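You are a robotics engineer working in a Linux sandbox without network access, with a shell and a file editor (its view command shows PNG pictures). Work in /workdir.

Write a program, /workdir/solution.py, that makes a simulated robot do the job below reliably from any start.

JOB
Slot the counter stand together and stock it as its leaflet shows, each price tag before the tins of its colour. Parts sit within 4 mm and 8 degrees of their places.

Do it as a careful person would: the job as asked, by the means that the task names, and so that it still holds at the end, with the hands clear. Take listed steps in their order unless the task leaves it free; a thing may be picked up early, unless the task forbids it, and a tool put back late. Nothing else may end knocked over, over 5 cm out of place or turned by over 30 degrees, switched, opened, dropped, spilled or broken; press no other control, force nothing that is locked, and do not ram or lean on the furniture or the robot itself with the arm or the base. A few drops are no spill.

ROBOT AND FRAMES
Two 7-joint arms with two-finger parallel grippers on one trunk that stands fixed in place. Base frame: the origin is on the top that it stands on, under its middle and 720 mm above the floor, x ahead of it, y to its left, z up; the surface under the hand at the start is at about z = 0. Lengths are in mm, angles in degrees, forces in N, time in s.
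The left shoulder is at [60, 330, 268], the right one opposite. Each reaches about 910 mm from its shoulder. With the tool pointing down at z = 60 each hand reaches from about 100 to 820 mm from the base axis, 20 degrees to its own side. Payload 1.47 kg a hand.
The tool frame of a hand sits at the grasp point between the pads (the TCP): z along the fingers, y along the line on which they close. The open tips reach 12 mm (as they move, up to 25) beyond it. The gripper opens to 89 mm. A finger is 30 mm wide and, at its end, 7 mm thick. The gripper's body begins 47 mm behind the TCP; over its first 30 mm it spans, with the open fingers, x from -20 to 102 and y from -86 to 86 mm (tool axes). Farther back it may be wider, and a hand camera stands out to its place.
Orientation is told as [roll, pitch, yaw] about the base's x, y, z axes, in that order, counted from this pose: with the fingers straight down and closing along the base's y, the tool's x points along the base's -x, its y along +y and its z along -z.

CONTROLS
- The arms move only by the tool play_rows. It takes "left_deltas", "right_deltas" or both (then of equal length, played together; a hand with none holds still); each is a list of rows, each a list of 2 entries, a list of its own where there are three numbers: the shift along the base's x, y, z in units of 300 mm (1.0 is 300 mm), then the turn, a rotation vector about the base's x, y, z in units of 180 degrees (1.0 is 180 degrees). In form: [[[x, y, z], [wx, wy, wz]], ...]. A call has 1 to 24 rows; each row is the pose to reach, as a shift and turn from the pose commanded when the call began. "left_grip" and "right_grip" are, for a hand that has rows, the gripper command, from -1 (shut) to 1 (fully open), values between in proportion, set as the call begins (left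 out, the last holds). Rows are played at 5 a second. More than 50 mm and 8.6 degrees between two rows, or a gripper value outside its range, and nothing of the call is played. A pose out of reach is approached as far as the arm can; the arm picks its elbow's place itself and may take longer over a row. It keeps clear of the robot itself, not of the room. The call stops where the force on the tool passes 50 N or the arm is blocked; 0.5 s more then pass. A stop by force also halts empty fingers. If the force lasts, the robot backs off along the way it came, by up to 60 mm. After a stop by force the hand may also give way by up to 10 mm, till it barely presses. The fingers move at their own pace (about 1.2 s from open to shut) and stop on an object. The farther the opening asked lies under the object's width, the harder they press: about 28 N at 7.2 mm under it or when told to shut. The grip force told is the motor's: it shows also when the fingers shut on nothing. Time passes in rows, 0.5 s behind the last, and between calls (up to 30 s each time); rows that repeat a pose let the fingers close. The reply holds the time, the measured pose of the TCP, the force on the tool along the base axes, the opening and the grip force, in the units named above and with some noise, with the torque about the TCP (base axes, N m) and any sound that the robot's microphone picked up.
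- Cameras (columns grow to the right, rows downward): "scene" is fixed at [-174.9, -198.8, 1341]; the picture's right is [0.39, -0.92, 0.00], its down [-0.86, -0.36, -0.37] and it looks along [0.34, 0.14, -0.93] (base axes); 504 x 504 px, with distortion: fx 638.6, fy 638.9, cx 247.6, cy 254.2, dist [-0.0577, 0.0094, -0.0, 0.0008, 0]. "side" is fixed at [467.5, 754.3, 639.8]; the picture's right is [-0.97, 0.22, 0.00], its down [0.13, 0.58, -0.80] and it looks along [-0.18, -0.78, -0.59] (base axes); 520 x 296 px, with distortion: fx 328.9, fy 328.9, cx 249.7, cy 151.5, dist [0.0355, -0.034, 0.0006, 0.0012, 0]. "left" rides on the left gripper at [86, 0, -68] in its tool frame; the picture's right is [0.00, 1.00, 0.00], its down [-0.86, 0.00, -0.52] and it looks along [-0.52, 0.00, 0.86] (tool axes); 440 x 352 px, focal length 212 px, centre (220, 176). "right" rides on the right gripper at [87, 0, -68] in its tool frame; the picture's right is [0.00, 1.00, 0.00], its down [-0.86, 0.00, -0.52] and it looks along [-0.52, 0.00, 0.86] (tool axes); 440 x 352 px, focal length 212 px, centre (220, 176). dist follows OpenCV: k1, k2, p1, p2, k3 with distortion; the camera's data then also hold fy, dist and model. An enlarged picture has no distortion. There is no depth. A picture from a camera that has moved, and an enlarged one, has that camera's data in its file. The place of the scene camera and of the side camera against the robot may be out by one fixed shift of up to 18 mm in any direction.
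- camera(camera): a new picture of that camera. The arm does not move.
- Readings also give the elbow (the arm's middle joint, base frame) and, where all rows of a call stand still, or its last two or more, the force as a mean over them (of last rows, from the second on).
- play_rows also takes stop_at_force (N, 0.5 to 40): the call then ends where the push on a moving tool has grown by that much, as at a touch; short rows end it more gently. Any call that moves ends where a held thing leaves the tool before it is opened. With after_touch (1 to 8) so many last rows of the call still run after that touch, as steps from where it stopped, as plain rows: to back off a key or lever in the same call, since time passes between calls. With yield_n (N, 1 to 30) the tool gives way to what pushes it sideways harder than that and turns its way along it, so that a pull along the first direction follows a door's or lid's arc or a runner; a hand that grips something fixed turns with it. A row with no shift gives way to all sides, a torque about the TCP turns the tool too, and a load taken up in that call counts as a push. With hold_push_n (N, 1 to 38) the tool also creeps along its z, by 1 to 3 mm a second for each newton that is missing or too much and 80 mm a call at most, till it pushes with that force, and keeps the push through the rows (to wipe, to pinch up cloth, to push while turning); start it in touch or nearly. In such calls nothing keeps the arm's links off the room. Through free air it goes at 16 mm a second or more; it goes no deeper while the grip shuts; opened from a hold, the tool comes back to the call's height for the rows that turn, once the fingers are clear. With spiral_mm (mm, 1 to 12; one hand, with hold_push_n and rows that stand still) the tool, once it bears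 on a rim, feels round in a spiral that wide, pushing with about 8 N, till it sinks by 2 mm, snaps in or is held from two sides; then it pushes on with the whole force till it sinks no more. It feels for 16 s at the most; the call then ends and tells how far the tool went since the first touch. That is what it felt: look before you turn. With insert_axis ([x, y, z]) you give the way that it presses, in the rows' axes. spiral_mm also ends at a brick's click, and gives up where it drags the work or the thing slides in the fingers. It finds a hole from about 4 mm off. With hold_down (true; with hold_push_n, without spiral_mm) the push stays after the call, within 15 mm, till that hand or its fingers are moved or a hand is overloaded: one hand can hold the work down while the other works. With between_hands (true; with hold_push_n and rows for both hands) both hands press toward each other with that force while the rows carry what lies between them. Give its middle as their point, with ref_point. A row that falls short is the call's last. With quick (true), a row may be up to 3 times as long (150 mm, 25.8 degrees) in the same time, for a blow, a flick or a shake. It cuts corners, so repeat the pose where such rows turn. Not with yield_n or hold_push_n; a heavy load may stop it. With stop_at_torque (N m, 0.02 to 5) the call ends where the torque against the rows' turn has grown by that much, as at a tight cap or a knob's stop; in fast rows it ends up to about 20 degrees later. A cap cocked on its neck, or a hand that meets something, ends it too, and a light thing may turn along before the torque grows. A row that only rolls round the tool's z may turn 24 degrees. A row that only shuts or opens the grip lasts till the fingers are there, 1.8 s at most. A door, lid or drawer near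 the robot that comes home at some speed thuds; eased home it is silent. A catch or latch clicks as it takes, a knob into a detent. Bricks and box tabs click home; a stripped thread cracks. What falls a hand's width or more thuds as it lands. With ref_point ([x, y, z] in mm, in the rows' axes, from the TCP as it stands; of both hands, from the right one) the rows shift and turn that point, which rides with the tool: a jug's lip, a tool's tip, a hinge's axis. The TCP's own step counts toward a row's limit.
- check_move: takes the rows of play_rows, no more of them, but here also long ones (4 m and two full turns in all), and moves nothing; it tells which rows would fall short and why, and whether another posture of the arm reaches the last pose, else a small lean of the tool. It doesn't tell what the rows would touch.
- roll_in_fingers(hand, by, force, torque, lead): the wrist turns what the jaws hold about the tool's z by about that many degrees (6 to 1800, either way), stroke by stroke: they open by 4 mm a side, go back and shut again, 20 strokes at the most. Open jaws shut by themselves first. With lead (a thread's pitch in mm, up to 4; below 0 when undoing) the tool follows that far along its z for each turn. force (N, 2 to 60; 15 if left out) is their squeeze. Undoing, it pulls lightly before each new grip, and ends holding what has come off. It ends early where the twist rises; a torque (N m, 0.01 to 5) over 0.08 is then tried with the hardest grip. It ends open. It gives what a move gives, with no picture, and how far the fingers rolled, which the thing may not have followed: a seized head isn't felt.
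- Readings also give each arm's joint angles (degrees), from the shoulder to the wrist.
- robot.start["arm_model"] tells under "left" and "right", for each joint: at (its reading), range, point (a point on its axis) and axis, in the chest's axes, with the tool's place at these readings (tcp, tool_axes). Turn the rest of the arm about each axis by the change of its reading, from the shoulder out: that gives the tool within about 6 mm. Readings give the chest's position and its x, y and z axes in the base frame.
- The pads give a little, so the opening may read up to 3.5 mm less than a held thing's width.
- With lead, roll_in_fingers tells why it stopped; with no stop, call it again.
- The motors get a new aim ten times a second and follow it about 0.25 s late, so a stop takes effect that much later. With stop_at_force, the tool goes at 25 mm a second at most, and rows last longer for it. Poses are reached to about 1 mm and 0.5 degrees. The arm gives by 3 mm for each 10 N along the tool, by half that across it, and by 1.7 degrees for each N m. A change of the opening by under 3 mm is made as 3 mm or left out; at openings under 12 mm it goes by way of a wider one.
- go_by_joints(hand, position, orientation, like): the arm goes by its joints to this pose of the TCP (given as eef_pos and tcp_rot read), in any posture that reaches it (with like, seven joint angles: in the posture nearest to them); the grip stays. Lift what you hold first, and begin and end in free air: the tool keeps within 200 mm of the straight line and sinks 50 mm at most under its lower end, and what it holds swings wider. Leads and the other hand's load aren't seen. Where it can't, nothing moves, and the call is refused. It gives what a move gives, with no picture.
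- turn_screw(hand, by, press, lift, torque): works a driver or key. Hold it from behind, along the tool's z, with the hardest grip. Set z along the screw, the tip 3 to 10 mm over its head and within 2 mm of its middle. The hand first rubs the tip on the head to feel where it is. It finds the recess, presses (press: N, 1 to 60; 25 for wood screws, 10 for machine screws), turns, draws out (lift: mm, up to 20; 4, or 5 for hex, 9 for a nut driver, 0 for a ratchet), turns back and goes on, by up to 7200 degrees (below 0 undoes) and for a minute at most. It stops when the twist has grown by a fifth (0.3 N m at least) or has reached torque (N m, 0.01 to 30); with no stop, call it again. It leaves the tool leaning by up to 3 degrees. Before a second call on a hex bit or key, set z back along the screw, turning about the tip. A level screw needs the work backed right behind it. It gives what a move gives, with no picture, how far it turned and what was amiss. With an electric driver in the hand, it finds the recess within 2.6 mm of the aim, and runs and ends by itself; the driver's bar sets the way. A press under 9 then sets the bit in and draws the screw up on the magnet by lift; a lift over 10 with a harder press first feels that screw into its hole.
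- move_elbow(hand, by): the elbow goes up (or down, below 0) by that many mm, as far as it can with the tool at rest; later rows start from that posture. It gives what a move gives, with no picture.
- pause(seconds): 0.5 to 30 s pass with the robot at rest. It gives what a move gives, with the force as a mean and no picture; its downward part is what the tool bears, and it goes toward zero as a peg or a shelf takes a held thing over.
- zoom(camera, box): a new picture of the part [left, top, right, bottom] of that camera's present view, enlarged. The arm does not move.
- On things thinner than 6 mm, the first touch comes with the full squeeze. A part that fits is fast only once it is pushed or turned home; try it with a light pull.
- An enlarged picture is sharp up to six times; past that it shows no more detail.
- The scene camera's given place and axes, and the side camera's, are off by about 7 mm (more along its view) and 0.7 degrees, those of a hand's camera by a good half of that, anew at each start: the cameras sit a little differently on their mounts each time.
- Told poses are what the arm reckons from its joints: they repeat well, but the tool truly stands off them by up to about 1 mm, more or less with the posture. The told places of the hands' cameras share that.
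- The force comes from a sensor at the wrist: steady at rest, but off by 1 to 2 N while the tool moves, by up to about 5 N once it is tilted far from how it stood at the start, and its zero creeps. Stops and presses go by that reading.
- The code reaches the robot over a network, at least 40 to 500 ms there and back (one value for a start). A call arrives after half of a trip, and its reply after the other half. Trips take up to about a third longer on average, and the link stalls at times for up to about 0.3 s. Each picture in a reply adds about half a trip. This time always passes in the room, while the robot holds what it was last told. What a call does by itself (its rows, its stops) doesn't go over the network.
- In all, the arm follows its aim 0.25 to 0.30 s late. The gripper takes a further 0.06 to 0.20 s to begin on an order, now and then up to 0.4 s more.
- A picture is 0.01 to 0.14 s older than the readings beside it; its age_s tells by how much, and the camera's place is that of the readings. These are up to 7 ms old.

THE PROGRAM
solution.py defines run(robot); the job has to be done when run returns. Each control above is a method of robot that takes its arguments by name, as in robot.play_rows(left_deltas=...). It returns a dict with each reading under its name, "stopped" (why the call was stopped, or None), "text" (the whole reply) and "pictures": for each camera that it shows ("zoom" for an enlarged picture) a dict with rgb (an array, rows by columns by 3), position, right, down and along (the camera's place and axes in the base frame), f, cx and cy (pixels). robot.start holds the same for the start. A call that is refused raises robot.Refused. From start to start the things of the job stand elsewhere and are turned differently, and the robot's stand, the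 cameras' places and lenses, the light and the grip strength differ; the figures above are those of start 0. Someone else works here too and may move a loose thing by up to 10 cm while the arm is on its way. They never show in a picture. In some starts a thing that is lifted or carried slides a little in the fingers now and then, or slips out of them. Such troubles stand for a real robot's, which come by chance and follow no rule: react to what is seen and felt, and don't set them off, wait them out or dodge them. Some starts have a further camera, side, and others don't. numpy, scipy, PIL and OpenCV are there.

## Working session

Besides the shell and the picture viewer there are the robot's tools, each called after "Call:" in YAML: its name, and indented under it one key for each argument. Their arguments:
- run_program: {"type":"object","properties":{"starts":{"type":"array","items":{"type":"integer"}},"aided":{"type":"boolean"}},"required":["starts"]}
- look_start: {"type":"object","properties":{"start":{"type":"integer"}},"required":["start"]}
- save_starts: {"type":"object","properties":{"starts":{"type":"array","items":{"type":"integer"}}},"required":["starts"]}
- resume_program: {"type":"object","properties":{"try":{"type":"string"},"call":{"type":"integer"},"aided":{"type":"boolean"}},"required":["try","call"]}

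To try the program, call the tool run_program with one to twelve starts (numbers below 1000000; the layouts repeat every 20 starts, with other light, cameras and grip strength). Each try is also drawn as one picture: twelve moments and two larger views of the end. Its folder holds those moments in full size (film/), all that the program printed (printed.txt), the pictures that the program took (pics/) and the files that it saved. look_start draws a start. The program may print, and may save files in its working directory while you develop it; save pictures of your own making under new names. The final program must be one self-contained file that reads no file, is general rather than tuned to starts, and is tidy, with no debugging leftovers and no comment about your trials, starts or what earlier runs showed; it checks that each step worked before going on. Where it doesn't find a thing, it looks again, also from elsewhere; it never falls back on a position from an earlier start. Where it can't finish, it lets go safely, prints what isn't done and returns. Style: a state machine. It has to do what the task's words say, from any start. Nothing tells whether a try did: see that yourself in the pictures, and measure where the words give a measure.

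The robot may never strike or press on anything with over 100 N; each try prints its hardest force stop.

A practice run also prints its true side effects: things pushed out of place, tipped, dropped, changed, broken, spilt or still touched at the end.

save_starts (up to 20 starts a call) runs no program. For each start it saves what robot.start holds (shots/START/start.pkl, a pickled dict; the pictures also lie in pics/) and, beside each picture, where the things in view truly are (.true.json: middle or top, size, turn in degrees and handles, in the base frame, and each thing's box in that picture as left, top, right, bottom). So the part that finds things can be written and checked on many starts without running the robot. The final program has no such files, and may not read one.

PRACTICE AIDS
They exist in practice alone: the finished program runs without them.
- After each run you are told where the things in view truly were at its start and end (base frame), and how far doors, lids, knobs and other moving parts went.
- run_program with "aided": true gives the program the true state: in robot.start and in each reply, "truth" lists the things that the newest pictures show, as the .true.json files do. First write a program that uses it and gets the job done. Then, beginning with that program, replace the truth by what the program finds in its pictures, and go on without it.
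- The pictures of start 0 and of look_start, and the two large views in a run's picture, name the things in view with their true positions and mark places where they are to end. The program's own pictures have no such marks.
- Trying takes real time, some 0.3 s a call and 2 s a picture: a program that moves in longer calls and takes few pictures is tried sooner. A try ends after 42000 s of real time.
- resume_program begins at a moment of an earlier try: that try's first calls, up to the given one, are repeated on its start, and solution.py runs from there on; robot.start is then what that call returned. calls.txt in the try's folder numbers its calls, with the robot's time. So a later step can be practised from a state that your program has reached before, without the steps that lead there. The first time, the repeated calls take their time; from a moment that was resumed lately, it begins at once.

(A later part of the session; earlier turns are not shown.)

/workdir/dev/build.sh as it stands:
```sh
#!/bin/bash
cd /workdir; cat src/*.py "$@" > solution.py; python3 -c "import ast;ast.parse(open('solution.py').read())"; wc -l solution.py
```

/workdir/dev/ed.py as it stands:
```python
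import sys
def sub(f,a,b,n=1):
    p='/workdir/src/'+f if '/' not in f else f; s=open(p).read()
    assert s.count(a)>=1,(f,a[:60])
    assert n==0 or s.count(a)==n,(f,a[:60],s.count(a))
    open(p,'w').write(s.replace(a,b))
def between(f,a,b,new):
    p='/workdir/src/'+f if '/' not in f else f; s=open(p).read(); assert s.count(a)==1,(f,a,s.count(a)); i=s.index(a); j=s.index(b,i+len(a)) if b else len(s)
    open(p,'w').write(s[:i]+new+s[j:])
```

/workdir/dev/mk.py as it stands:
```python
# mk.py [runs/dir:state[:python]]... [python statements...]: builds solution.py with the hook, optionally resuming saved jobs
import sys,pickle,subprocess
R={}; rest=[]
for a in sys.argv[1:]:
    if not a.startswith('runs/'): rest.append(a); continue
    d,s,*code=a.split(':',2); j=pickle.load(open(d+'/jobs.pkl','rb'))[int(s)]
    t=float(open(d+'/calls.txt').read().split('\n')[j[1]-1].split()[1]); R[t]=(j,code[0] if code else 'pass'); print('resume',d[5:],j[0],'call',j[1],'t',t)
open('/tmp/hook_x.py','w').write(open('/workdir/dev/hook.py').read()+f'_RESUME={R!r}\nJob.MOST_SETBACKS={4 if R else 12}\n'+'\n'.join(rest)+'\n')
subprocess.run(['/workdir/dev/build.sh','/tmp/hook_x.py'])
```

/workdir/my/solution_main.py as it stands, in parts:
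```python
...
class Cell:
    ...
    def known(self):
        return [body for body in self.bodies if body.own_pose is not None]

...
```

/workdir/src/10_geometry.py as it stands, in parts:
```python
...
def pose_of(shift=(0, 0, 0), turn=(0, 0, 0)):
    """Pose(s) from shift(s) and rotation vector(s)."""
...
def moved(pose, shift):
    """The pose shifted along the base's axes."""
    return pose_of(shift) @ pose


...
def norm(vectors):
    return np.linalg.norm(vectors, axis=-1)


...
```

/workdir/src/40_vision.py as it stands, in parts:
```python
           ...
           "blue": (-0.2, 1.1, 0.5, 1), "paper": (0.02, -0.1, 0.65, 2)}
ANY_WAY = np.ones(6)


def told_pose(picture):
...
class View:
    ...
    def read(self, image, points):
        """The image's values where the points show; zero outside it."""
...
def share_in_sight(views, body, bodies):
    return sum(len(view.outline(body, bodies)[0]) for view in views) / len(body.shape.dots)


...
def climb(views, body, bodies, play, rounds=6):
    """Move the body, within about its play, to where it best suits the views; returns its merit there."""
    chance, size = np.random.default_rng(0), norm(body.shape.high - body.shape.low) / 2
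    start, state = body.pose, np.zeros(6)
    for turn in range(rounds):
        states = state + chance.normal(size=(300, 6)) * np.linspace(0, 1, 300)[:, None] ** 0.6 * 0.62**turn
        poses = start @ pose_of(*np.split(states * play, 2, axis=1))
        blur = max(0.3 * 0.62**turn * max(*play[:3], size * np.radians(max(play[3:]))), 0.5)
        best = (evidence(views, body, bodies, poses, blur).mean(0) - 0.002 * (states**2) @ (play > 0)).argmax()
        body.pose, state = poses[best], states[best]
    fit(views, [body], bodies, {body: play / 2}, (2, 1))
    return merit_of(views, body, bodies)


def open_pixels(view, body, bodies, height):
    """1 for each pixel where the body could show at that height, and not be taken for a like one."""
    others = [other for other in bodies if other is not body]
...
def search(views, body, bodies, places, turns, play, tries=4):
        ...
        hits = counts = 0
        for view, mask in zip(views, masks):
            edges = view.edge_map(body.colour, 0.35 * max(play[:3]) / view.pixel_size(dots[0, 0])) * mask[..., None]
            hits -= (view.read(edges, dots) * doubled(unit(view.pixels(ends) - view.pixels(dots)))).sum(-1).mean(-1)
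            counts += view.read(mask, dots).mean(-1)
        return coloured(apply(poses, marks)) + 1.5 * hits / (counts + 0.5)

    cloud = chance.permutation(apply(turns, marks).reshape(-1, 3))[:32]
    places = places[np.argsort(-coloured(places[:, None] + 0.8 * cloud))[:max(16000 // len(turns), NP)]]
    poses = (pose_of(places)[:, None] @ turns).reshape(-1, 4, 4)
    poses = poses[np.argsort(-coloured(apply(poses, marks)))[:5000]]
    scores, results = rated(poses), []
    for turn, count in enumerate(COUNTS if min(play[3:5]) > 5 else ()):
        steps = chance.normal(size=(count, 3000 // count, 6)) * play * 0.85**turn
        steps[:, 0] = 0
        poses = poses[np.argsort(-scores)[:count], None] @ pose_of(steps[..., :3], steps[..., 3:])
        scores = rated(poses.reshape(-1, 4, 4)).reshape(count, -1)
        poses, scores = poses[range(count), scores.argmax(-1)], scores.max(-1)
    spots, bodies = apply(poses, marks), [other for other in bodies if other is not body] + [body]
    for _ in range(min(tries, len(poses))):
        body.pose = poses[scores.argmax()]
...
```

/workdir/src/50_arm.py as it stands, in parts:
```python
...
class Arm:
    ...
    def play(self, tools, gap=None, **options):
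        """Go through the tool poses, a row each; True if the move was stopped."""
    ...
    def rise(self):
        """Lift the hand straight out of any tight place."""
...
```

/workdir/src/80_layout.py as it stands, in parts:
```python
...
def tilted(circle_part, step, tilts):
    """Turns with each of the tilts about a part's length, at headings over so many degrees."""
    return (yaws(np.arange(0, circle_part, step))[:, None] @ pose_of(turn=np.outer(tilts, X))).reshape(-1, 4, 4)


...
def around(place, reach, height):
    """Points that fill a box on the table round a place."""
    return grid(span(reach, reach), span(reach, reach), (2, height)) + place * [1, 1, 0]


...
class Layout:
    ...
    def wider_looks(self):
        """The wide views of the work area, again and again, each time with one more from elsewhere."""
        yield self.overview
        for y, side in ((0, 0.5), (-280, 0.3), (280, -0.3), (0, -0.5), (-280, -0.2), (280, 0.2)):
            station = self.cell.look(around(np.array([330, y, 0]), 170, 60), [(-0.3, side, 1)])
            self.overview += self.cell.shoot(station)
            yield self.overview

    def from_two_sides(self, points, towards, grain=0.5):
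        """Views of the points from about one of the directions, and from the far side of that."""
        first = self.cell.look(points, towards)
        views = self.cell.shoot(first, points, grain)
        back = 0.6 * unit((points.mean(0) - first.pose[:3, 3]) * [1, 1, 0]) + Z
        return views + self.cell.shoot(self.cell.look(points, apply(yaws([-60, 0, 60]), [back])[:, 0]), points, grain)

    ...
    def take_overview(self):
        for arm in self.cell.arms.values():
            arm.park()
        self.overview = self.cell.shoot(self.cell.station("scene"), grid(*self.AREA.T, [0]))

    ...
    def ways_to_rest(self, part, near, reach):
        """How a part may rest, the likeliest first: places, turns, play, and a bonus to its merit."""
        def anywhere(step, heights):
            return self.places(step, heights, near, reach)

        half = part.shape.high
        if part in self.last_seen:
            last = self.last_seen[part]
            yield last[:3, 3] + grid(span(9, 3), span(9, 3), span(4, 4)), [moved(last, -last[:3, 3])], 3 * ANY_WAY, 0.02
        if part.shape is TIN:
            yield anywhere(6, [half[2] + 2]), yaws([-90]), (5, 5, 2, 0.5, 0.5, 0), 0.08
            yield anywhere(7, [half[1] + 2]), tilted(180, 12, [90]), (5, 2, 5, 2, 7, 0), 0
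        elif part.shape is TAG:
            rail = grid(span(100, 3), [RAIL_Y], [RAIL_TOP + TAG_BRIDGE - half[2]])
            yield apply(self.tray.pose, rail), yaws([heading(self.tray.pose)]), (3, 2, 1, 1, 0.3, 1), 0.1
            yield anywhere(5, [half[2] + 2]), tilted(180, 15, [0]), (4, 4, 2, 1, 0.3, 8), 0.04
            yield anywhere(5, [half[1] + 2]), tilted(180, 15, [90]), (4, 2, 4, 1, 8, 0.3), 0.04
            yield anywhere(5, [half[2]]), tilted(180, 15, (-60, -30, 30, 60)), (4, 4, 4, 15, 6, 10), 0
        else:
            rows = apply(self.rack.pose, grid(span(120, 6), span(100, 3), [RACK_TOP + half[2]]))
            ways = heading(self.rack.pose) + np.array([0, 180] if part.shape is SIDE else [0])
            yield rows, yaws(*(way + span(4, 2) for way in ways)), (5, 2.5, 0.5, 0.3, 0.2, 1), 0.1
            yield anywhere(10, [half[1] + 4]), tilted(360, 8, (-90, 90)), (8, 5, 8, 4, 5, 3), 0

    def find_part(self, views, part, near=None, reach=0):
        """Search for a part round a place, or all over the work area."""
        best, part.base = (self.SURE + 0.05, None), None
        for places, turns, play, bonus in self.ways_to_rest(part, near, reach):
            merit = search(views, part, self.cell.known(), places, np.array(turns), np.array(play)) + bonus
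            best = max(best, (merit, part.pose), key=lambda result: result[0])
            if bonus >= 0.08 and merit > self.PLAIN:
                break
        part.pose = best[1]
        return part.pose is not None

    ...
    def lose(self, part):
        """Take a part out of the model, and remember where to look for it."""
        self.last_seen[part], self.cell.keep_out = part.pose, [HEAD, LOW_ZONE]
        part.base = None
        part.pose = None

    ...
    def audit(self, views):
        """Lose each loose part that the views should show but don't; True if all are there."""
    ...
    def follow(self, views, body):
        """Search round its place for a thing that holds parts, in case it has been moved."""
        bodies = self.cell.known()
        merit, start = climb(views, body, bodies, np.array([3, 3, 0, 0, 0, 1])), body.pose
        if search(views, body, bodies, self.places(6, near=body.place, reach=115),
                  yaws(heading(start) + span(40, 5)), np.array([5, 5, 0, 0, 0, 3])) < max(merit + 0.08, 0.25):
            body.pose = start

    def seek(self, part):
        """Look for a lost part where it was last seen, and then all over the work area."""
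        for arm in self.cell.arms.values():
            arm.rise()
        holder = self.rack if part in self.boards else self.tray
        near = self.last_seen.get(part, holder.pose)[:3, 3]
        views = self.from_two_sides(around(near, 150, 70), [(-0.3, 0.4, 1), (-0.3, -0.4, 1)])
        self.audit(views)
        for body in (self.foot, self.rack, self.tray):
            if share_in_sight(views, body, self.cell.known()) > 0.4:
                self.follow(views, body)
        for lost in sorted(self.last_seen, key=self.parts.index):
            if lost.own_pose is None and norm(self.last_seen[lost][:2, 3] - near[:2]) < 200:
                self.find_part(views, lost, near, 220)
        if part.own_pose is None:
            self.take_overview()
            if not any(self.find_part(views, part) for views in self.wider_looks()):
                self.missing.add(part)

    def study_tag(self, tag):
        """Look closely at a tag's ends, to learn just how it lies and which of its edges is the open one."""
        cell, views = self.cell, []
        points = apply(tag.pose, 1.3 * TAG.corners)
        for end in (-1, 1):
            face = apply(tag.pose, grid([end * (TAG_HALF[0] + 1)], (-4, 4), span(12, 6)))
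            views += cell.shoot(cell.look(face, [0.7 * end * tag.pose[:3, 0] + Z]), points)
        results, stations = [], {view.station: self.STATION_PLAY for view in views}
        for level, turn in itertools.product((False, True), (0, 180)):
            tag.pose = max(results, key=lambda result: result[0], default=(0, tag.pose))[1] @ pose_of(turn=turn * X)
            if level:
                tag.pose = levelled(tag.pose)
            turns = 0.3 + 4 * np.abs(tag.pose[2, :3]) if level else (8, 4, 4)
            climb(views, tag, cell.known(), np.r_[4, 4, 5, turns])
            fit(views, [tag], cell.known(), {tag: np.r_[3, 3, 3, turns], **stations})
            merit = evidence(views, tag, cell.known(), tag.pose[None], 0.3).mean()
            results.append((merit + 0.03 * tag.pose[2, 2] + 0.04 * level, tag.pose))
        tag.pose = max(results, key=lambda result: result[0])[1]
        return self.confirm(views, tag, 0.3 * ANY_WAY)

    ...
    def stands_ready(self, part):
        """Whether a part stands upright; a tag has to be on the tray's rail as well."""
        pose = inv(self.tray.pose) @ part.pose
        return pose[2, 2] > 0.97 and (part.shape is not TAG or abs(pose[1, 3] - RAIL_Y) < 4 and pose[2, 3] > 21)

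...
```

View /workdir/my/m.png

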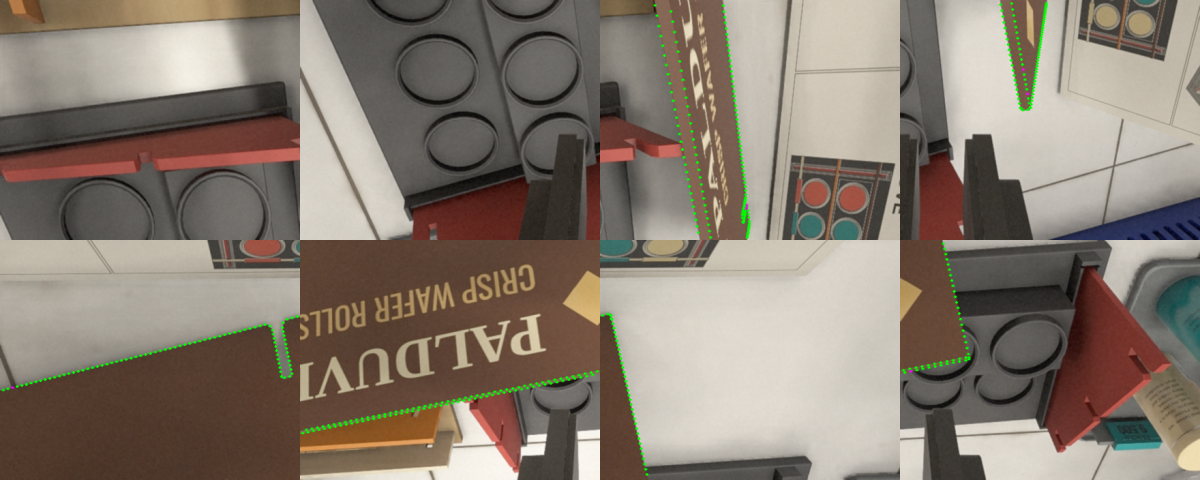

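```bash
cd /workdir && cat > /tmp/e.py <<'E'
exec(open('dev/ed.py').read())
v='40_vision.py'; l='80_layout.py'
sub(v,'''    return merit

NP=100; COUNTS=(300,200,150,100,60,40,30,20)

''','''    return merit


''')
sub(v,"max(16000 // len(turns), NP)","max(16000 // len(turns), 100)")
sub(v,"enumerate(COUNTS if min(play[3:5]) > 5 else ()):","enumerate((300, 200, 150, 100, 60, 40, 30, 20) if turns is ANY_TURN else ()):")
sub(v,"ANY_WAY = np.ones(6)\n","ANY_WAY = np.ones(6)\nANY_TURN = pose_of(turn=Rotation.random(600, 0).as_rotvec(degrees=True))\n")
sub(l,'''            yield anywhere(10, [half[1] + 4]), tilted(360, 8, (-90, 90)), (8, 5, 8, 4, 5, 3), 0
''','''            yield anywhere(10, [half[1] + 2]), tilted(360, 8, (-90, 90)), (8, 2, 8, 1, 5, 1), 0
        if part in self.last_seen or part in self.missing:
            for low in (10, 70):
                yield anywhere(12, low + np.arange(0, 60, 12)), ANY_TURN, np.repeat([min(0.3 * norm(half), 9), 10], 3), -0.08
''')
sub(l,"[moved(last, -last[:3, 3])], 3 * ANY_WAY, 0.02","moved(last, -last[None, :3, 3]), 3 * ANY_WAY, 0.02")
sub(l,"places, np.array(turns), np.array(play))","places, turns, np.array(play))")
between(l,'    def seek(self, part):','    def study_tag','''    def look_round(self, part):
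        """Look closely where a part was last seen, for it and for all that has been moved; True if it is found."""
        holder = self.rack if part in self.boards else self.tray
        near = self.last_seen.get(part, holder.pose)[:3, 3]
        views = self.from_two_sides(around(near, 150, 70), [(-0.3, 0.4, 1), (-0.3, -0.4, 1)])
        self.audit(views)
        for body in (self.foot, self.rack, self.tray):
            if share_in_sight(views, body, self.cell.known()) > 0.4:
                self.follow(views, body)
        for lost in self.parts:
            if lost is part or lost.own_pose is None and lost not in self.missing:
                self.find_part(views, lost, near, 220)
                if lost.pose is not None and norm((lost.place - near)[:2]) > 130 and not self.stands_ready(lost):
                    self.lose(lost)
        return part.pose is not None

    def seek(self, part):
        """Look for a lost part where it was last seen, and then all over the work area."""
        for arm in self.cell.arms.values():
            arm.rise()
        last = self.last_seen.get(part)
        if self.look_round(part) or self.last_seen.get(part) is not last and self.look_round(part):
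            return
        self.missing.add(part)
        self.take_overview()
        for views in self.wider_looks():
            if self.find_part(views, part):
                self.lose(part)
                if self.look_round(part):
                    self.missing.remove(part)
                    return

''')
E
python3 /tmp/e.py; cat dev/sm.py; grep -n "^== [0-9]* carry" runs/021_start20/log.txt | cut -d: -f2 | tr '\n' '|'; echo;  grep -n "^== [0-9]* carry" runs/021_start23/log.txt | cut -d: -f2 | tr '\n' '|'
```

```text
# sm.py dirs: one line per move
import sys,re
for d in sys.argv[1:]:
    o=''; print('--',d); st=0
    for l in open(d+'/log.txt'):
        l=re.sub(r'\s+',' ',l).replace('[ ','[').replace(' ]',']').replace('. ',' ').replace('.]',']').replace('-0 ','0 ').strip(); w=l.split()
        if l.startswith('=='): st=w[1]
        if l.startswith('MOVE'): print(o); o=f'{st} {w[1][:3]}{w[2][:3]} {w[3][0]}{w[5]}'
        elif l.startswith('confirm'): o+=' c'+w[3][1:]
        elif l.startswith('gauge'): g=w[3][1:]
        elif l.startswith('hold err'): o+=' h'+g+l[9:]
        elif l.startswith('depth'): o+=' d%.1f'%float(w[1])
        elif l.startswith('sits'):
            v=[float(x) for x in re.findall(r'-?[\d.]+',l[l.index('['):])]; o+=' %s%.1f'%('s' if 'True' in l else 'NOT',sum(x*x for x in v[:3])**.5)
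        elif l.startswith('!!'): o+=f' !{st}'+l[10:]
        elif l.startswith('DROP'): o+=' DROP'
        elif l.startswith('==') and w[2] in('ease_off','hand_over','inspect'): o+=' '+w[2].upper()+st
    print(o)
== 6 carry t 207.30 side board|== 22 carry t 283.00 side board|== 31 carry t 331.40 header board|== 40 carry t 390.90 middle board|== 55 carry t 466.70 front board|== 64 carry t 520.80 strawberry tag|== 73 carry t 578.40 pandan tag|== 82 carry t 623.50 strawberry tin|== 89 carry t 659.30 vanilla tag|== 98 carry t 710.30 strawberry tin|== 107 carry t 786.70 pandan tin|== 116 carry t 848.10 vanilla tin|== 125 carry t 906.10 strawberry tin|== 134 carry t 966.20 pandan tin|== 143 carry t 1022.40 vanilla tin|
== 6 carry t 214.90 side board|== 22 carry t 292.30 side board|== 31 carry t 352.60 header board|== 40 carry t 401.10 middle board|== 49 carry t 460.70 front board|== 58 carry t 516.10 strawberry tag|== 67 carry t 567.50 pandan tag|== 76 carry t 641.60 vanilla tag|== 83 carry t 692.80 vanilla tag|== 90 carry t 748.80 vanilla tag|== 99 carry t 797.20 strawberry tin|== 108 carry t 852.60 pandan tin|== 125 carry t 948.10 vanilla tin|== 134 carry t 1000.20 strawberry tin|== 143 carry t 1060.50 pandan tin|== 152 carry t 1116.20 vanilla tin|
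```

```bash
cd /workdir && cat src/50_arm.py
```

```text
# -------------------------------------------------------------------- arms

class Setback(Exception):
    """A step did not work; the state machine looks again and tries anew."""


class Unseen(Setback):
    """Something could not be brought into view."""


def ball_gaps(middles, radii, others, other_radii):
    """Least gap, for each set of balls in middles (n, k, 3), to the other balls."""
    squares = ((middles**2).sum(-1)[..., None] + (others**2).sum(-1)[..., None, :]
               - 2 * middles @ np.swapaxes(others, -1, -2))
    return (np.sqrt(np.maximum(squares, 0)) - radii[:, None] - other_radii).min((-1, -2))


def room_for(middles, radii, bodies, within=40):
    """Least gap, up to `within`, from each set of balls (n, k, 3) to the bodies."""
    room = np.full(len(middles), float(within))
    reach = within + np.max(radii)
    low, high = middles.min(1) - reach, middles.max(1) + reach
    for body in bodies:
        corners = body.corners
        near = ((low < corners.max(0)) & (high > corners.min(0))).all(-1) & (room > -5)
        if near.any():
            room[near] = np.minimum(room[near], (body.distance(middles[near], reach) - radii).min(-1))
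    return room


def hand_room(tools, gap, bodies, within=40):
    """Least gap from the gripper, at each tool pose, to the bodies and the table."""
    middles, radii = gripper_balls(round(gap))
    middles = apply(tools, middles)
    return np.minimum(room_for(middles, radii, bodies, within), (middles[..., 2] - radii).min(-1))


def hand_balls(tools, gap):
    """A few large balls round the gripper."""
    balls = np.array([(0, 14, 0, 26), (0, -14, 0, 26), (0, 36, -48, 28), (0, -36, -48, 28),
                      (0, 0, -105, 54), (88, 0, -80, 24)], float)
    balls[:, 1] += np.sign(balls[:, 1]) * max(gap - 50, 0) * 0.6
    return apply(tools, balls[:, :3]), balls[:, 3]


def cheapest_way(costs, free, most_trials=150):
    """The stops from 0 to 1 on the cheapest way whose legs are all free, or None."""
    free = lru_cache(maxsize=None)(free)
    for _ in range(most_trials):
        before, way = dijkstra(costs, indices=0, return_predecessors=True)[1], [1]
        while way[0] > 0:
            way.insert(0, before[way[0]])
        if way[0] < 0:
            break
        legs = list(zip(way[:-1], way[1:]))
        blocked = next((leg for leg in legs[-1:] + legs if not free(*leg)), None)
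        if blocked is None:
            return way
        costs[blocked] = np.inf
    return None


class Balls:
    """An arm's links as they stand in a camera's way."""

    def __init__(self, middles, radii):
        self.middles, self.radii = middles, radii

    def hides(self, eye, points, grown):
        rays, middles = unit(points - eye), self.middles - eye
        nearest = np.clip(rays @ middles.T, 0, norm(points - eye)[:, None])[..., None] * rays[:, None]
        return (norm(nearest - middles) < self.radii + grown).any(-1)


class Arm:
    """One arm: its readings, its clearance in the model, and its moves."""

    TRAVEL_ROOM, LEAST_ROOM = 25, 12
    RESTS = ([(swing, -45, 0, 105, 0, 120) for swing in (-35, 0)]
             + [(swing, -15, 0, 70, 0, 125) for swing in (-10, -35, -65, -95, -125)])

    def __init__(self, cell, hand):
        self.cell, self.hand = cell, hand
        self.load, self.hold = None, None  # the part in the fingers and its pose in the tool frame
        self.sore_spots = []  # tool poses at which something went wrong
        self.target = self.tool  # the pose last commanded, from which rows count
        self.trail, self.chance = [], np.random.default_rng(0)  # the postures by which the arm last came

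    def reading(self, name):
        return np.array(self.cell.readings[f"{self.hand}_{name}"], float)

    @property
    def other(self):
        return next(arm for arm in self.cell.arms.values() if arm is not self)

    @property
    def tool(self):
        turn = Rotation.from_euler("xyz", self.reading("tcp_rot"), degrees=True)
        return pose_of(self.reading("eef_pos"), turn.as_rotvec(degrees=True)) @ DOWN

    @property
    def joints(self):
        return self.reading("joint angles")

    @property
    def gap(self):
        return float(np.clip(self.reading("finger_gap"), 0, FULL_GAP))

    @property
    def force(self):
        return self.reading("ft_force")

    def screens(self):
        """The parts of this arm that may hide something."""
        return [Balls(*arm_balls(self.hand, self.joints))] + [
            Body("gripper", shape, pose=self.tool) for shape in (fingers(round(self.gap)), HOUSING)]

    # clearance

    def balls(self, joints):
        """Balls round the whole arm, from its column to its load."""
        tools = link_poses(self.hand, joints)[-1]
        sets = [arm_balls(self.hand, joints), hand_balls(tools, self.gap)]
        if self.load is not None:
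            spots = grid(*(span(half - 14, 30) if half > 25 else [0] for half in self.load.shape.high))
            sets.append((apply(tools @ self.hold, spots), np.full(len(spots), 22)))
        middles, radii = zip(*sets)
        return np.concatenate(middles, -2), np.concatenate(radii)

    def elbow_room(self, joints, other_joints):
        """Least gap, in each posture, to the other arm in the given one."""
        return ball_gaps(*self.balls(joints), *self.other.balls(other_joints)) - SELF_MARGIN

    def link_room(self, joints, bodies):
        """Least gap, in each posture, from the links to the bodies and from the hand to its own column."""
        middles, radii = self.balls(joints)
        column, links = len(LINK_BALLS[0] + LINK_BALLS[1]), sum(map(len, LINK_BALLS.values()))
        return np.minimum(room_for(middles[:, column:links], radii[column:links], bodies),
                          ball_gaps(middles[:, links:], radii[links:], middles[:, :column], radii[:column]))

    def room(self, joints, alone=False):
        """Least gap, in each posture, from the arm, its hand and its load to anything else."""
        tools, bodies = link_poses(self.hand, joints)[-1], self.cell.obstacles()
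        room = np.minimum(self.link_room(joints, bodies), hand_room(tools, self.gap, bodies))
        if not alone:
            room = np.minimum(room, self.elbow_room(joints, self.other.joints))
        if self.load is not None:
            points = apply(tools @ self.hold, self.load.shape.feelers[::2])
            room = np.minimum(room, np.minimum(room_for(points, 0, bodies), points[..., 2].min(-1)))
        return room

    # routes

    def stretch(self, start, end):
        """Postures, some 20 mm or 4 degrees of the tool apart, on the straight way in joint space."""
        tools = link_poses(self.hand, np.linspace(start, end, 11))[-1]
        shift, turn = apart(tools[:-1], tools[1:])
        return np.linspace(start, end, int(np.maximum(shift / 20, turn / 4).sum()) + 3)

    def stops_between(self, ends, scattered):
        """The two end postures, then others through which a way between them may lead."""
        stops = [*ends, *self.trail]
        for joints in ends:
            raised = posture(self.hand, moved(link_poses(self.hand, joints)[-1], np.outer((50, 110, 180, 260), Z)))
            stops += [stop for stop in raised if np.abs(stop - joints).max() < 70]
        for swing, roll in (*ends[:, ::6], *grid([42], np.linspace(*ends[:, 6], 3))):
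            stops += [(swing, -38, 0, 120, 0, 98, roll), (swing, -12, 0, 92, 0, 100, roll)]
        more = self.chance.choice(stops, scattered) + self.chance.normal(0, (18, 12, 0, 14, 20, 20, 35), (scattered, 7))
        more = more[((more > JOINTS_LOW) & (more < JOINTS_HIGH)).all(-1)]
        return np.vstack([stops, more])

    def route(self, goal, alone=False):
        """Postures that lead from here to the goal posture with room all round, or None."""
        ends = np.array([self.joints, goal])
        end_tools, end_room = link_poses(self.hand, ends)[-1], self.room(ends, alone)

        def roomy(joints, wanted):
            """Whether each posture has the wanted room, or near an end about as much as there is."""
            shift, turn = (values.reshape(2, -1) for values in apart(
                np.repeat(end_tools, len(joints), 0), np.tile(link_poses(self.hand, joints)[-1], (2, 1, 1))))
            need = np.minimum(0.7 * end_room, end_room - 2)[:, None] + 0.003 * wanted * (shift + 2 * turn)
            return self.room(joints, alone) >= np.minimum(need.min(0), wanted)

        def free(start, end, wanted):
            joints = self.stretch(start, end)
            return all(roomy(joints[first::3], wanted).all() for first in (1, 2, 0))

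        for wanted, scattered in ((self.TRAVEL_ROOM, 0), (self.TRAVEL_ROOM, 60), (self.LEAST_ROOM, 90)):
            stops = self.stops_between(ends, scattered)
            stops = np.vstack([ends, stops[2:][roomy(stops[2:], wanted)]])
            costs = np.abs((stops[:, None] - stops) * [1.6, 1.4, 1, 1.4, 1, 1, 1])
            costs = costs.max(-1) + 0.2 * costs.sum(-1) + 15 + 0.004 * bool(scattered) * costs.max(-1) ** 2
            if self.load is not None:
                costs += 0.3 * link_poses(self.hand, stops)[-1][:, 2, 3]
            way = cheapest_way(costs, lambda first, second: free(stops[first], stops[second], wanted))
            if way:
                return stops[way]
        return None

    # moves by the joints

    def arrived(self, tool, reply, slack=8):
        there = not reply["stopped"] and apart(self.tool, tool)[0] < slack
        self.target = tool if there else self.tool
        return there

    def follow(self, way):
        if way is None:
            raise Setback(f"the {self.hand} arm has no free way")
        self.trail = way
        for start, end in zip(way[:-1], way[1:]):
            count = int(np.ceil(np.abs((end - start) / [55, 50, 60, 60, 90, 90, 170]).max()))
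            for joints in np.linspace(start, end, count + 1)[1:]:
                tool = link_poses(self.hand, joints)[-1]
                turn = Rotation.from_matrix((tool @ DOWN)[:3, :3]).as_euler("xyz", degrees=True)
                reply = self.cell.call("go_by_joints", hand=self.hand, position=tool[:3, 3].tolist(),
                                       orientation=turn.tolist(), like=joints.tolist())
                if not self.arrived(tool, reply):
                    raise Setback(f"the {self.hand} arm was stopped on its way")

    def travel(self, goal, *later):
        """Go through free air to a posture; the other arm makes way, also for the later ones."""
        needed = np.array([goal, *later])
        if np.isnan(needed).any():
            raise Setback(f"a pose is out of the {self.hand} arm's reach")
        way = self.route(goal) if self.elbow_room(needed, self.other.joints).min() > self.TRAVEL_ROOM else None
        if way is None:
            way = self.route(goal, alone=True)
            if way is not None:
                self.other.make_way(np.vstack([needed, *map(self.stretch, way[:-1], way[1:])]))
                way = self.route(goal)
        self.follow(way)

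    def rests(self):
        """Drawn-in postures beside the work, with the wrist's roll as it is."""
        return np.array([(*rest, np.clip(self.joints[6], -140, 140)) for rest in self.RESTS])

    def make_way(self, postures):
        """Go to a rest that leaves room for these postures of the other arm."""
        rests = sorted(self.rests(), key=lambda rest: -min(self.other.elbow_room(postures, rest).min(), 60))
        if np.abs(rests[0] - self.joints).max() > 5:
            self.follow(next((way for way in map(self.route, rests) if way is not None), None))

    def park(self):
        self.make_way(self.other.joints[None])

    def draw_in(self):
        """Bring the hand up and back to its own column, through the space that the arm fills."""
        out = self.tool[:3, 3] - shoulder(self.hand)
        swing = SENSE[self.hand] * np.degrees(np.arctan2(out[1], out[0]))
        self.follow(np.array([self.joints, [swing, *self.rests()[0, 1:]]]))

    # moves of the tool

    def play(self, tools, gap=None, **options):
        """Go through the tool poses, a row each; True if the move was stopped."""
        if gap is not None:
            options[f"{self.hand}_grip"] = float(np.clip(2 * gap / FULL_GAP - 1, -1, 1))
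        for first in range(0, len(tools), 22):
            some, here = tools[first:first + 22], self.target
            rows = np.stack([(some - here)[:, :3, 3] / 300, turn_of(some @ inv(here)) / 180], 1)
            reply = self.cell.call("play_rows", **{f"{self.hand}_deltas": rows.tolist()}, **options)
            if not self.arrived(some[-1], reply, 8 + 0.5 * options.get("stop_at_force", 0)):
                return True
        return False

    def glide(self, tool, step=30, **options):
        """Go straight to the tool pose, `step` mm a row; True if the move was stopped."""
        here = self.target
        shift, turn = tool[:3, 3] - here[:3, 3], turn_of(inv(here) @ tool)
        count = int(max(norm(shift) / step, norm(turn) / min(7.5, step))) + 1
        parts = np.arange(1, count + 1)[:, None] / count
        return self.play(moved(here @ pose_of(turn=parts * turn), parts * shift), **options)

    def feel_to(self, tool, step=5, force=6):
        """Go straight to the tool pose, slowly; something in the way is a setback."""
        if self.glide(tool, step, stop_at_force=force):
            raise Setback(f"the {self.hand} hand met something")

    def set_gap(self, gap):
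        if abs(gap - self.gap) > 1:
            self.play(self.target[None], gap)

    def rise(self):
        """Lift the hand straight out of any tight place."""
        tools = moved(self.tool, np.outer(np.arange(0, 260, 20), way_up(self.tool)))
        joints = posture(self.hand, tools)
        joints[0] = self.joints
        tools, joints = tools[~np.isnan(joints[:, 0])], joints[~np.isnan(joints[:, 0])]
        free = np.minimum(self.room(joints, alone=True), self.TRAVEL_ROOM).argmax()
        if free:
            with suppress(Setback):
                self.glide(tools[free], 10)
```

```bash
cd /workdir && grep -o "_DROPS=\[[0-9.]*\][^']*" /tmp/hook_x.py; R=runs/021_start20; python3 dev/mk.py "$R:6:_DROPS=[0.6];_MORE=2" "$R:40:_DROPS=[0.5]" "$R:55:_DROPS=[0.3]" "$R:64:_DROPS=[0.6]" "$R:107:_DROPS=[0.8]" "$R:31:_DROPS=[0.5]"
```

```text
_DROPS=[0.5]
_DROPS=[0.5]
2511 solution.py
resume 021_start20 carry call 101 t 207.3
resume 021_start20 carry call 202 t 390.9
resume 021_start20 carry call 247 t 466.7
resume 021_start20 carry call 279 t 520.8
resume 021_start20 carry call 429 t 786.7
resume 021_start20 carry call 169 t 331.4
```

Call:
resume_program:
  try: "021_start20"
  call: 101

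```text
start 20: the program ran to its end; ended at 378 s after 86 calls; force stops 0; side effects: none; picture: runs/024_start20/film.png
truly, at the start (base frame, mm): stand foot middle [317.0, -1.0, 27.0], turned -88.0 degrees; sloping side board middle [318.0, 286.0, 65.0], turned -89.0 degrees; sloping side board middle [362.0, 287.0, 65.0], turned -89.0 degrees; low front board middle [230.0, 285.0, 28.0], turned -89.0 degrees; middle board middle [274.0, 286.0, 32.0], turned -89.0 degrees; header board middle [406.0, 288.0, 86.0], turned -89.0 degrees; strawberry price tag middle [216.0, -348.0, 26.0], turned -91.0 degrees; strawberry wafer tin middle [284.0, -273.0, 52.0], turned -91.0 degrees; strawberry wafer tin middle [358.0, -350.0, 52.0], turned -91.0 degrees; pandan price tag middle [218.0, -196.0, 26.0], turned -91.0 degrees; pandan wafer tin middle [283.0, -349.0, 52.0], turned -91.0 degrees; pandan wafer tin middle [360.0, -198.0, 52.0], turned -91.0 degrees; vanilla price tag middle [217.0, -272.0, 26.0], turned -91.0 degrees; vanilla wafer tin middle [285.0, -197.0, 52.0], turned -91.0 degrees; vanilla wafer tin middle [359.0, -274.0, 52.0], turned -91.0 degrees; strawberry wafer multipack middle [501.0, -406.0, 257.0], turned 87.0 degrees
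truly, at the end (base frame, mm): stand foot middle [317.0, -1.0, 27.0], turned -88.0 degrees; sloping side board middle [162.0, 127.0, 9.0], turned -69.0 degrees; sloping side board middle [313.0, 104.0, 69.0], turned 2.0 degrees; low front board middle [230.0, 285.0, 28.0], turned -89.0 degrees; middle board middle [274.0, 287.0, 32.0], turned -89.0 degrees; header board middle [404.0, 396.0, 86.0], turned -89.0 degrees; strawberry price tag middle [216.0, -348.0, 26.0], turned -91.0 degrees; strawberry wafer tin middle [284.0, -273.0, 52.0], turned -91.0 degrees; strawberry wafer tin middle [358.0, -350.0, 52.0], turned -91.0 degrees; pandan price tag middle [218.0, -196.0, 26.0], turned -91.0 degrees; pandan wafer tin middle [283.0, -349.0, 52.0], turned -91.0 degrees; pandan wafer tin middle [360.0, -198.0, 52.0], turned -91.0 degrees; vanilla price tag middle [217.0, -272.0, 26.0], turned -91.0 degrees; vanilla wafer tin middle [285.0, -197.0, 52.0], turned -91.0 degrees; vanilla wafer tin middle [359.0, -274.0, 52.0], turned -91.0 degrees; strawberry wafer multipack middle [501.0, -406.0, 257.0], turned 87.0 degrees
Setback: dropped.
Setback: the side board slipped out of the fingers.
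Setback: there is no way to take the side board.
Setback: there is no way to take the side board.
Not done: side board, header board, middle board, front board, strawberry tag, pandan tag, vanilla tag, strawberry tin, pandan tin, vanilla tin, strawberry tin, pandan tin, vanilla tin
```

Call:
resume_program:
  try: "021_start20"
  call: 202

```text
start 20: the program ran to its end; ended at 511 s after 55 calls; force stops 0; side effects: none; picture: runs/025_start20/film.png
truly, at the start (base frame, mm): stand foot middle [317.0, -1.0, 27.0], turned -88.0 degrees; sloping side board middle [318.0, 286.0, 65.0], turned -89.0 degrees; sloping side board middle [362.0, 287.0, 65.0], turned -89.0 degrees; low front board middle [230.0, 285.0, 28.0], turned -89.0 degrees; middle board middle [274.0, 286.0, 32.0], turned -89.0 degrees; header board middle [406.0, 288.0, 86.0], turned -89.0 degrees; strawberry price tag middle [216.0, -348.0, 26.0], turned -91.0 degrees; strawberry wafer tin middle [284.0, -273.0, 52.0], turned -91.0 degrees; strawberry wafer tin middle [358.0, -350.0, 52.0], turned -91.0 degrees; pandan price tag middle [218.0, -196.0, 26.0], turned -91.0 degrees; pandan wafer tin middle [283.0, -349.0, 52.0], turned -91.0 degrees; pandan wafer tin middle [360.0, -198.0, 52.0], turned -91.0 degrees; vanilla price tag middle [217.0, -272.0, 26.0], turned -91.0 degrees; vanilla wafer tin middle [285.0, -197.0, 52.0], turned -91.0 degrees; vanilla wafer tin middle [359.0, -274.0, 52.0], turned -91.0 degrees; strawberry wafer multipack middle [501.0, -406.0, 257.0], turned 87.0 degrees
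truly, at the end (base frame, mm): stand foot middle [321.0, 8.0, 27.0], turned -92.0 degrees; sloping side board middle [327.0, 118.0, 71.0], turned -2.0 degrees; sloping side board middle [317.0, -93.0, 69.0], turned -2.0 degrees; low front board middle [230.0, 285.0, 28.0], turned -89.0 degrees; middle board middle [443.0, 289.0, 7.0], turned 91.0 degrees; header board middle [387.0, 17.0, 148.0], turned -94.0 degrees; strawberry price tag middle [216.0, -348.0, 26.0], turned -91.0 degrees; strawberry wafer tin middle [284.0, -273.0, 52.0], turned -91.0 degrees; strawberry wafer tin middle [358.0, -350.0, 52.0], turned -91.0 degrees; pandan price tag middle [218.0, -196.0, 26.0], turned -91.0 degrees; pandan wafer tin middle [283.0, -349.0, 52.0], turned -91.0 degrees; pandan wafer tin middle [360.0, -198.0, 52.0], turned -91.0 degrees; vanilla price tag middle [217.0, -272.0, 26.0], turned -91.0 degrees; vanilla wafer tin middle [285.0, -197.0, 52.0], turned -91.0 degrees; vanilla wafer tin middle [359.0, -274.0, 52.0], turned -91.0 degrees; strawberry wafer multipack middle [501.0, -406.0, 257.0], turned 87.0 degrees
truly, parts that move: cardboard liner flap turns from 0 (shut) to 93 (open) degrees: 93 at the start, 93 to 93 on the way, 93 at the end
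Setback: dropped.
Setback: the middle board slipped out of the fingers.
Setback: the left hand met something.
Setback: the left hand met something.
Not done: middle board, front board, strawberry tag, pandan tag, vanilla tag, strawberry tin, pandan tin, vanilla tin, strawberry tin, pandan tin, vanilla tin
```

Call:
resume_program:
  try: "021_start20"
  call: 429

```text
start 20: the program ran to its end; ended at 1091 s after 122 calls; force stops 0; side effects: none; picture: runs/026_start20/film.png
truly, at the start (base frame, mm): stand foot middle [317.0, -1.0, 27.0], turned -88.0 degrees; sloping side board middle [318.0, 286.0, 65.0], turned -89.0 degrees; sloping side board middle [362.0, 287.0, 65.0], turned -89.0 degrees; low front board middle [230.0, 285.0, 28.0], turned -89.0 degrees; middle board middle [274.0, 286.0, 32.0], turned -89.0 degrees; header board middle [406.0, 288.0, 86.0], turned -89.0 degrees; strawberry price tag middle [216.0, -348.0, 26.0], turned -91.0 degrees; strawberry wafer tin middle [284.0, -273.0, 52.0], turned -91.0 degrees; strawberry wafer tin middle [358.0, -350.0, 52.0], turned -91.0 degrees; pandan price tag middle [218.0, -196.0, 26.0], turned -91.0 degrees; pandan wafer tin middle [283.0, -349.0, 52.0], turned -91.0 degrees; pandan wafer tin middle [360.0, -198.0, 52.0], turned -91.0 degrees; vanilla price tag middle [217.0, -272.0, 26.0], turned -91.0 degrees; vanilla wafer tin middle [285.0, -197.0, 52.0], turned -91.0 degrees; vanilla wafer tin middle [359.0, -274.0, 52.0], turned -91.0 degrees; strawberry wafer multipack middle [501.0, -406.0, 257.0], turned 87.0 degrees
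truly, at the end (base frame, mm): stand foot middle [317.0, -1.0, 27.0], turned -88.0 degrees; sloping side board middle [313.0, 103.0, 69.0], turned 2.0 degrees; sloping side board middle [321.0, -107.0, 69.0], turned 2.0 degrees; low front board middle [251.0, -4.0, 48.0], turned -88.0 degrees; middle board middle [317.0, -2.0, 74.0], turned -88.0 degrees; header board middle [383.0, 1.0, 138.0], turned -88.0 degrees; strawberry price tag middle [248.0, 59.0, 60.0], turned 92.0 degrees; strawberry wafer tin middle [286.0, -487.0, 48.0], turned -106.0 degrees; strawberry wafer tin middle [346.0, 62.0, 93.0], turned -106.0 degrees; pandan price tag middle [251.0, -5.0, 60.0], turned -87.0 degrees; pandan wafer tin middle [287.0, -69.0, 63.0], turned -2.0 degrees; pandan wafer tin middle [348.0, 0.0, 93.0], turned -92.0 degrees; vanilla price tag middle [253.0, -67.0, 60.0], turned -89.0 degrees; vanilla wafer tin middle [285.0, -197.0, 52.0], turned -91.0 degrees; vanilla wafer tin middle [359.0, -274.0, 52.0], turned -91.0 degrees; board rack middle [317.0, 287.0, 13.0], turned -89.0 degrees
Setback: dropped.
Setback: the pandan tin slipped out of the fingers.
```

```bash
cd /workdir; python3 dev/sm.py runs/02[4-6]*
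```

```text
-- runs/024_start20
 DROP !0 the side board slipped out of the fingers INSPECT2
3 heaboa l91 c.52 d-1.6 c.47
10 sidboa l58 c.69 h.75[3.5 0.2 -11.6 0.4 -0.4 -0.2] d0.1 s0.7 !19 there is no way to take the side board INSPECT21 s0.6 !22 there is no way to take the side board
-- runs/025_start20
 DROP !0 the middle board slipped out of the fingers INSPECT2 s0.3 s0.2 s0.6
3 midboa l84 c.31 !7 the left hand met something !10 the left hand met something
-- runs/026_start20
 DROP !0 the pandan tin slipped out of the fingers INSPECT2 s0.8 s0.5 s0.6 s0.7 s0.7 s0.8 s1.1 s1.1
3 strtin r61 c.80 h.51[-0.3 1.3 0.6 -0.4 0.1 -0.2] d0.3 s0.9
12 pantin r73 c.73 h.57[-0.1 1.4 0.4 -0.7 0 0] d-0.6 s1.2
```

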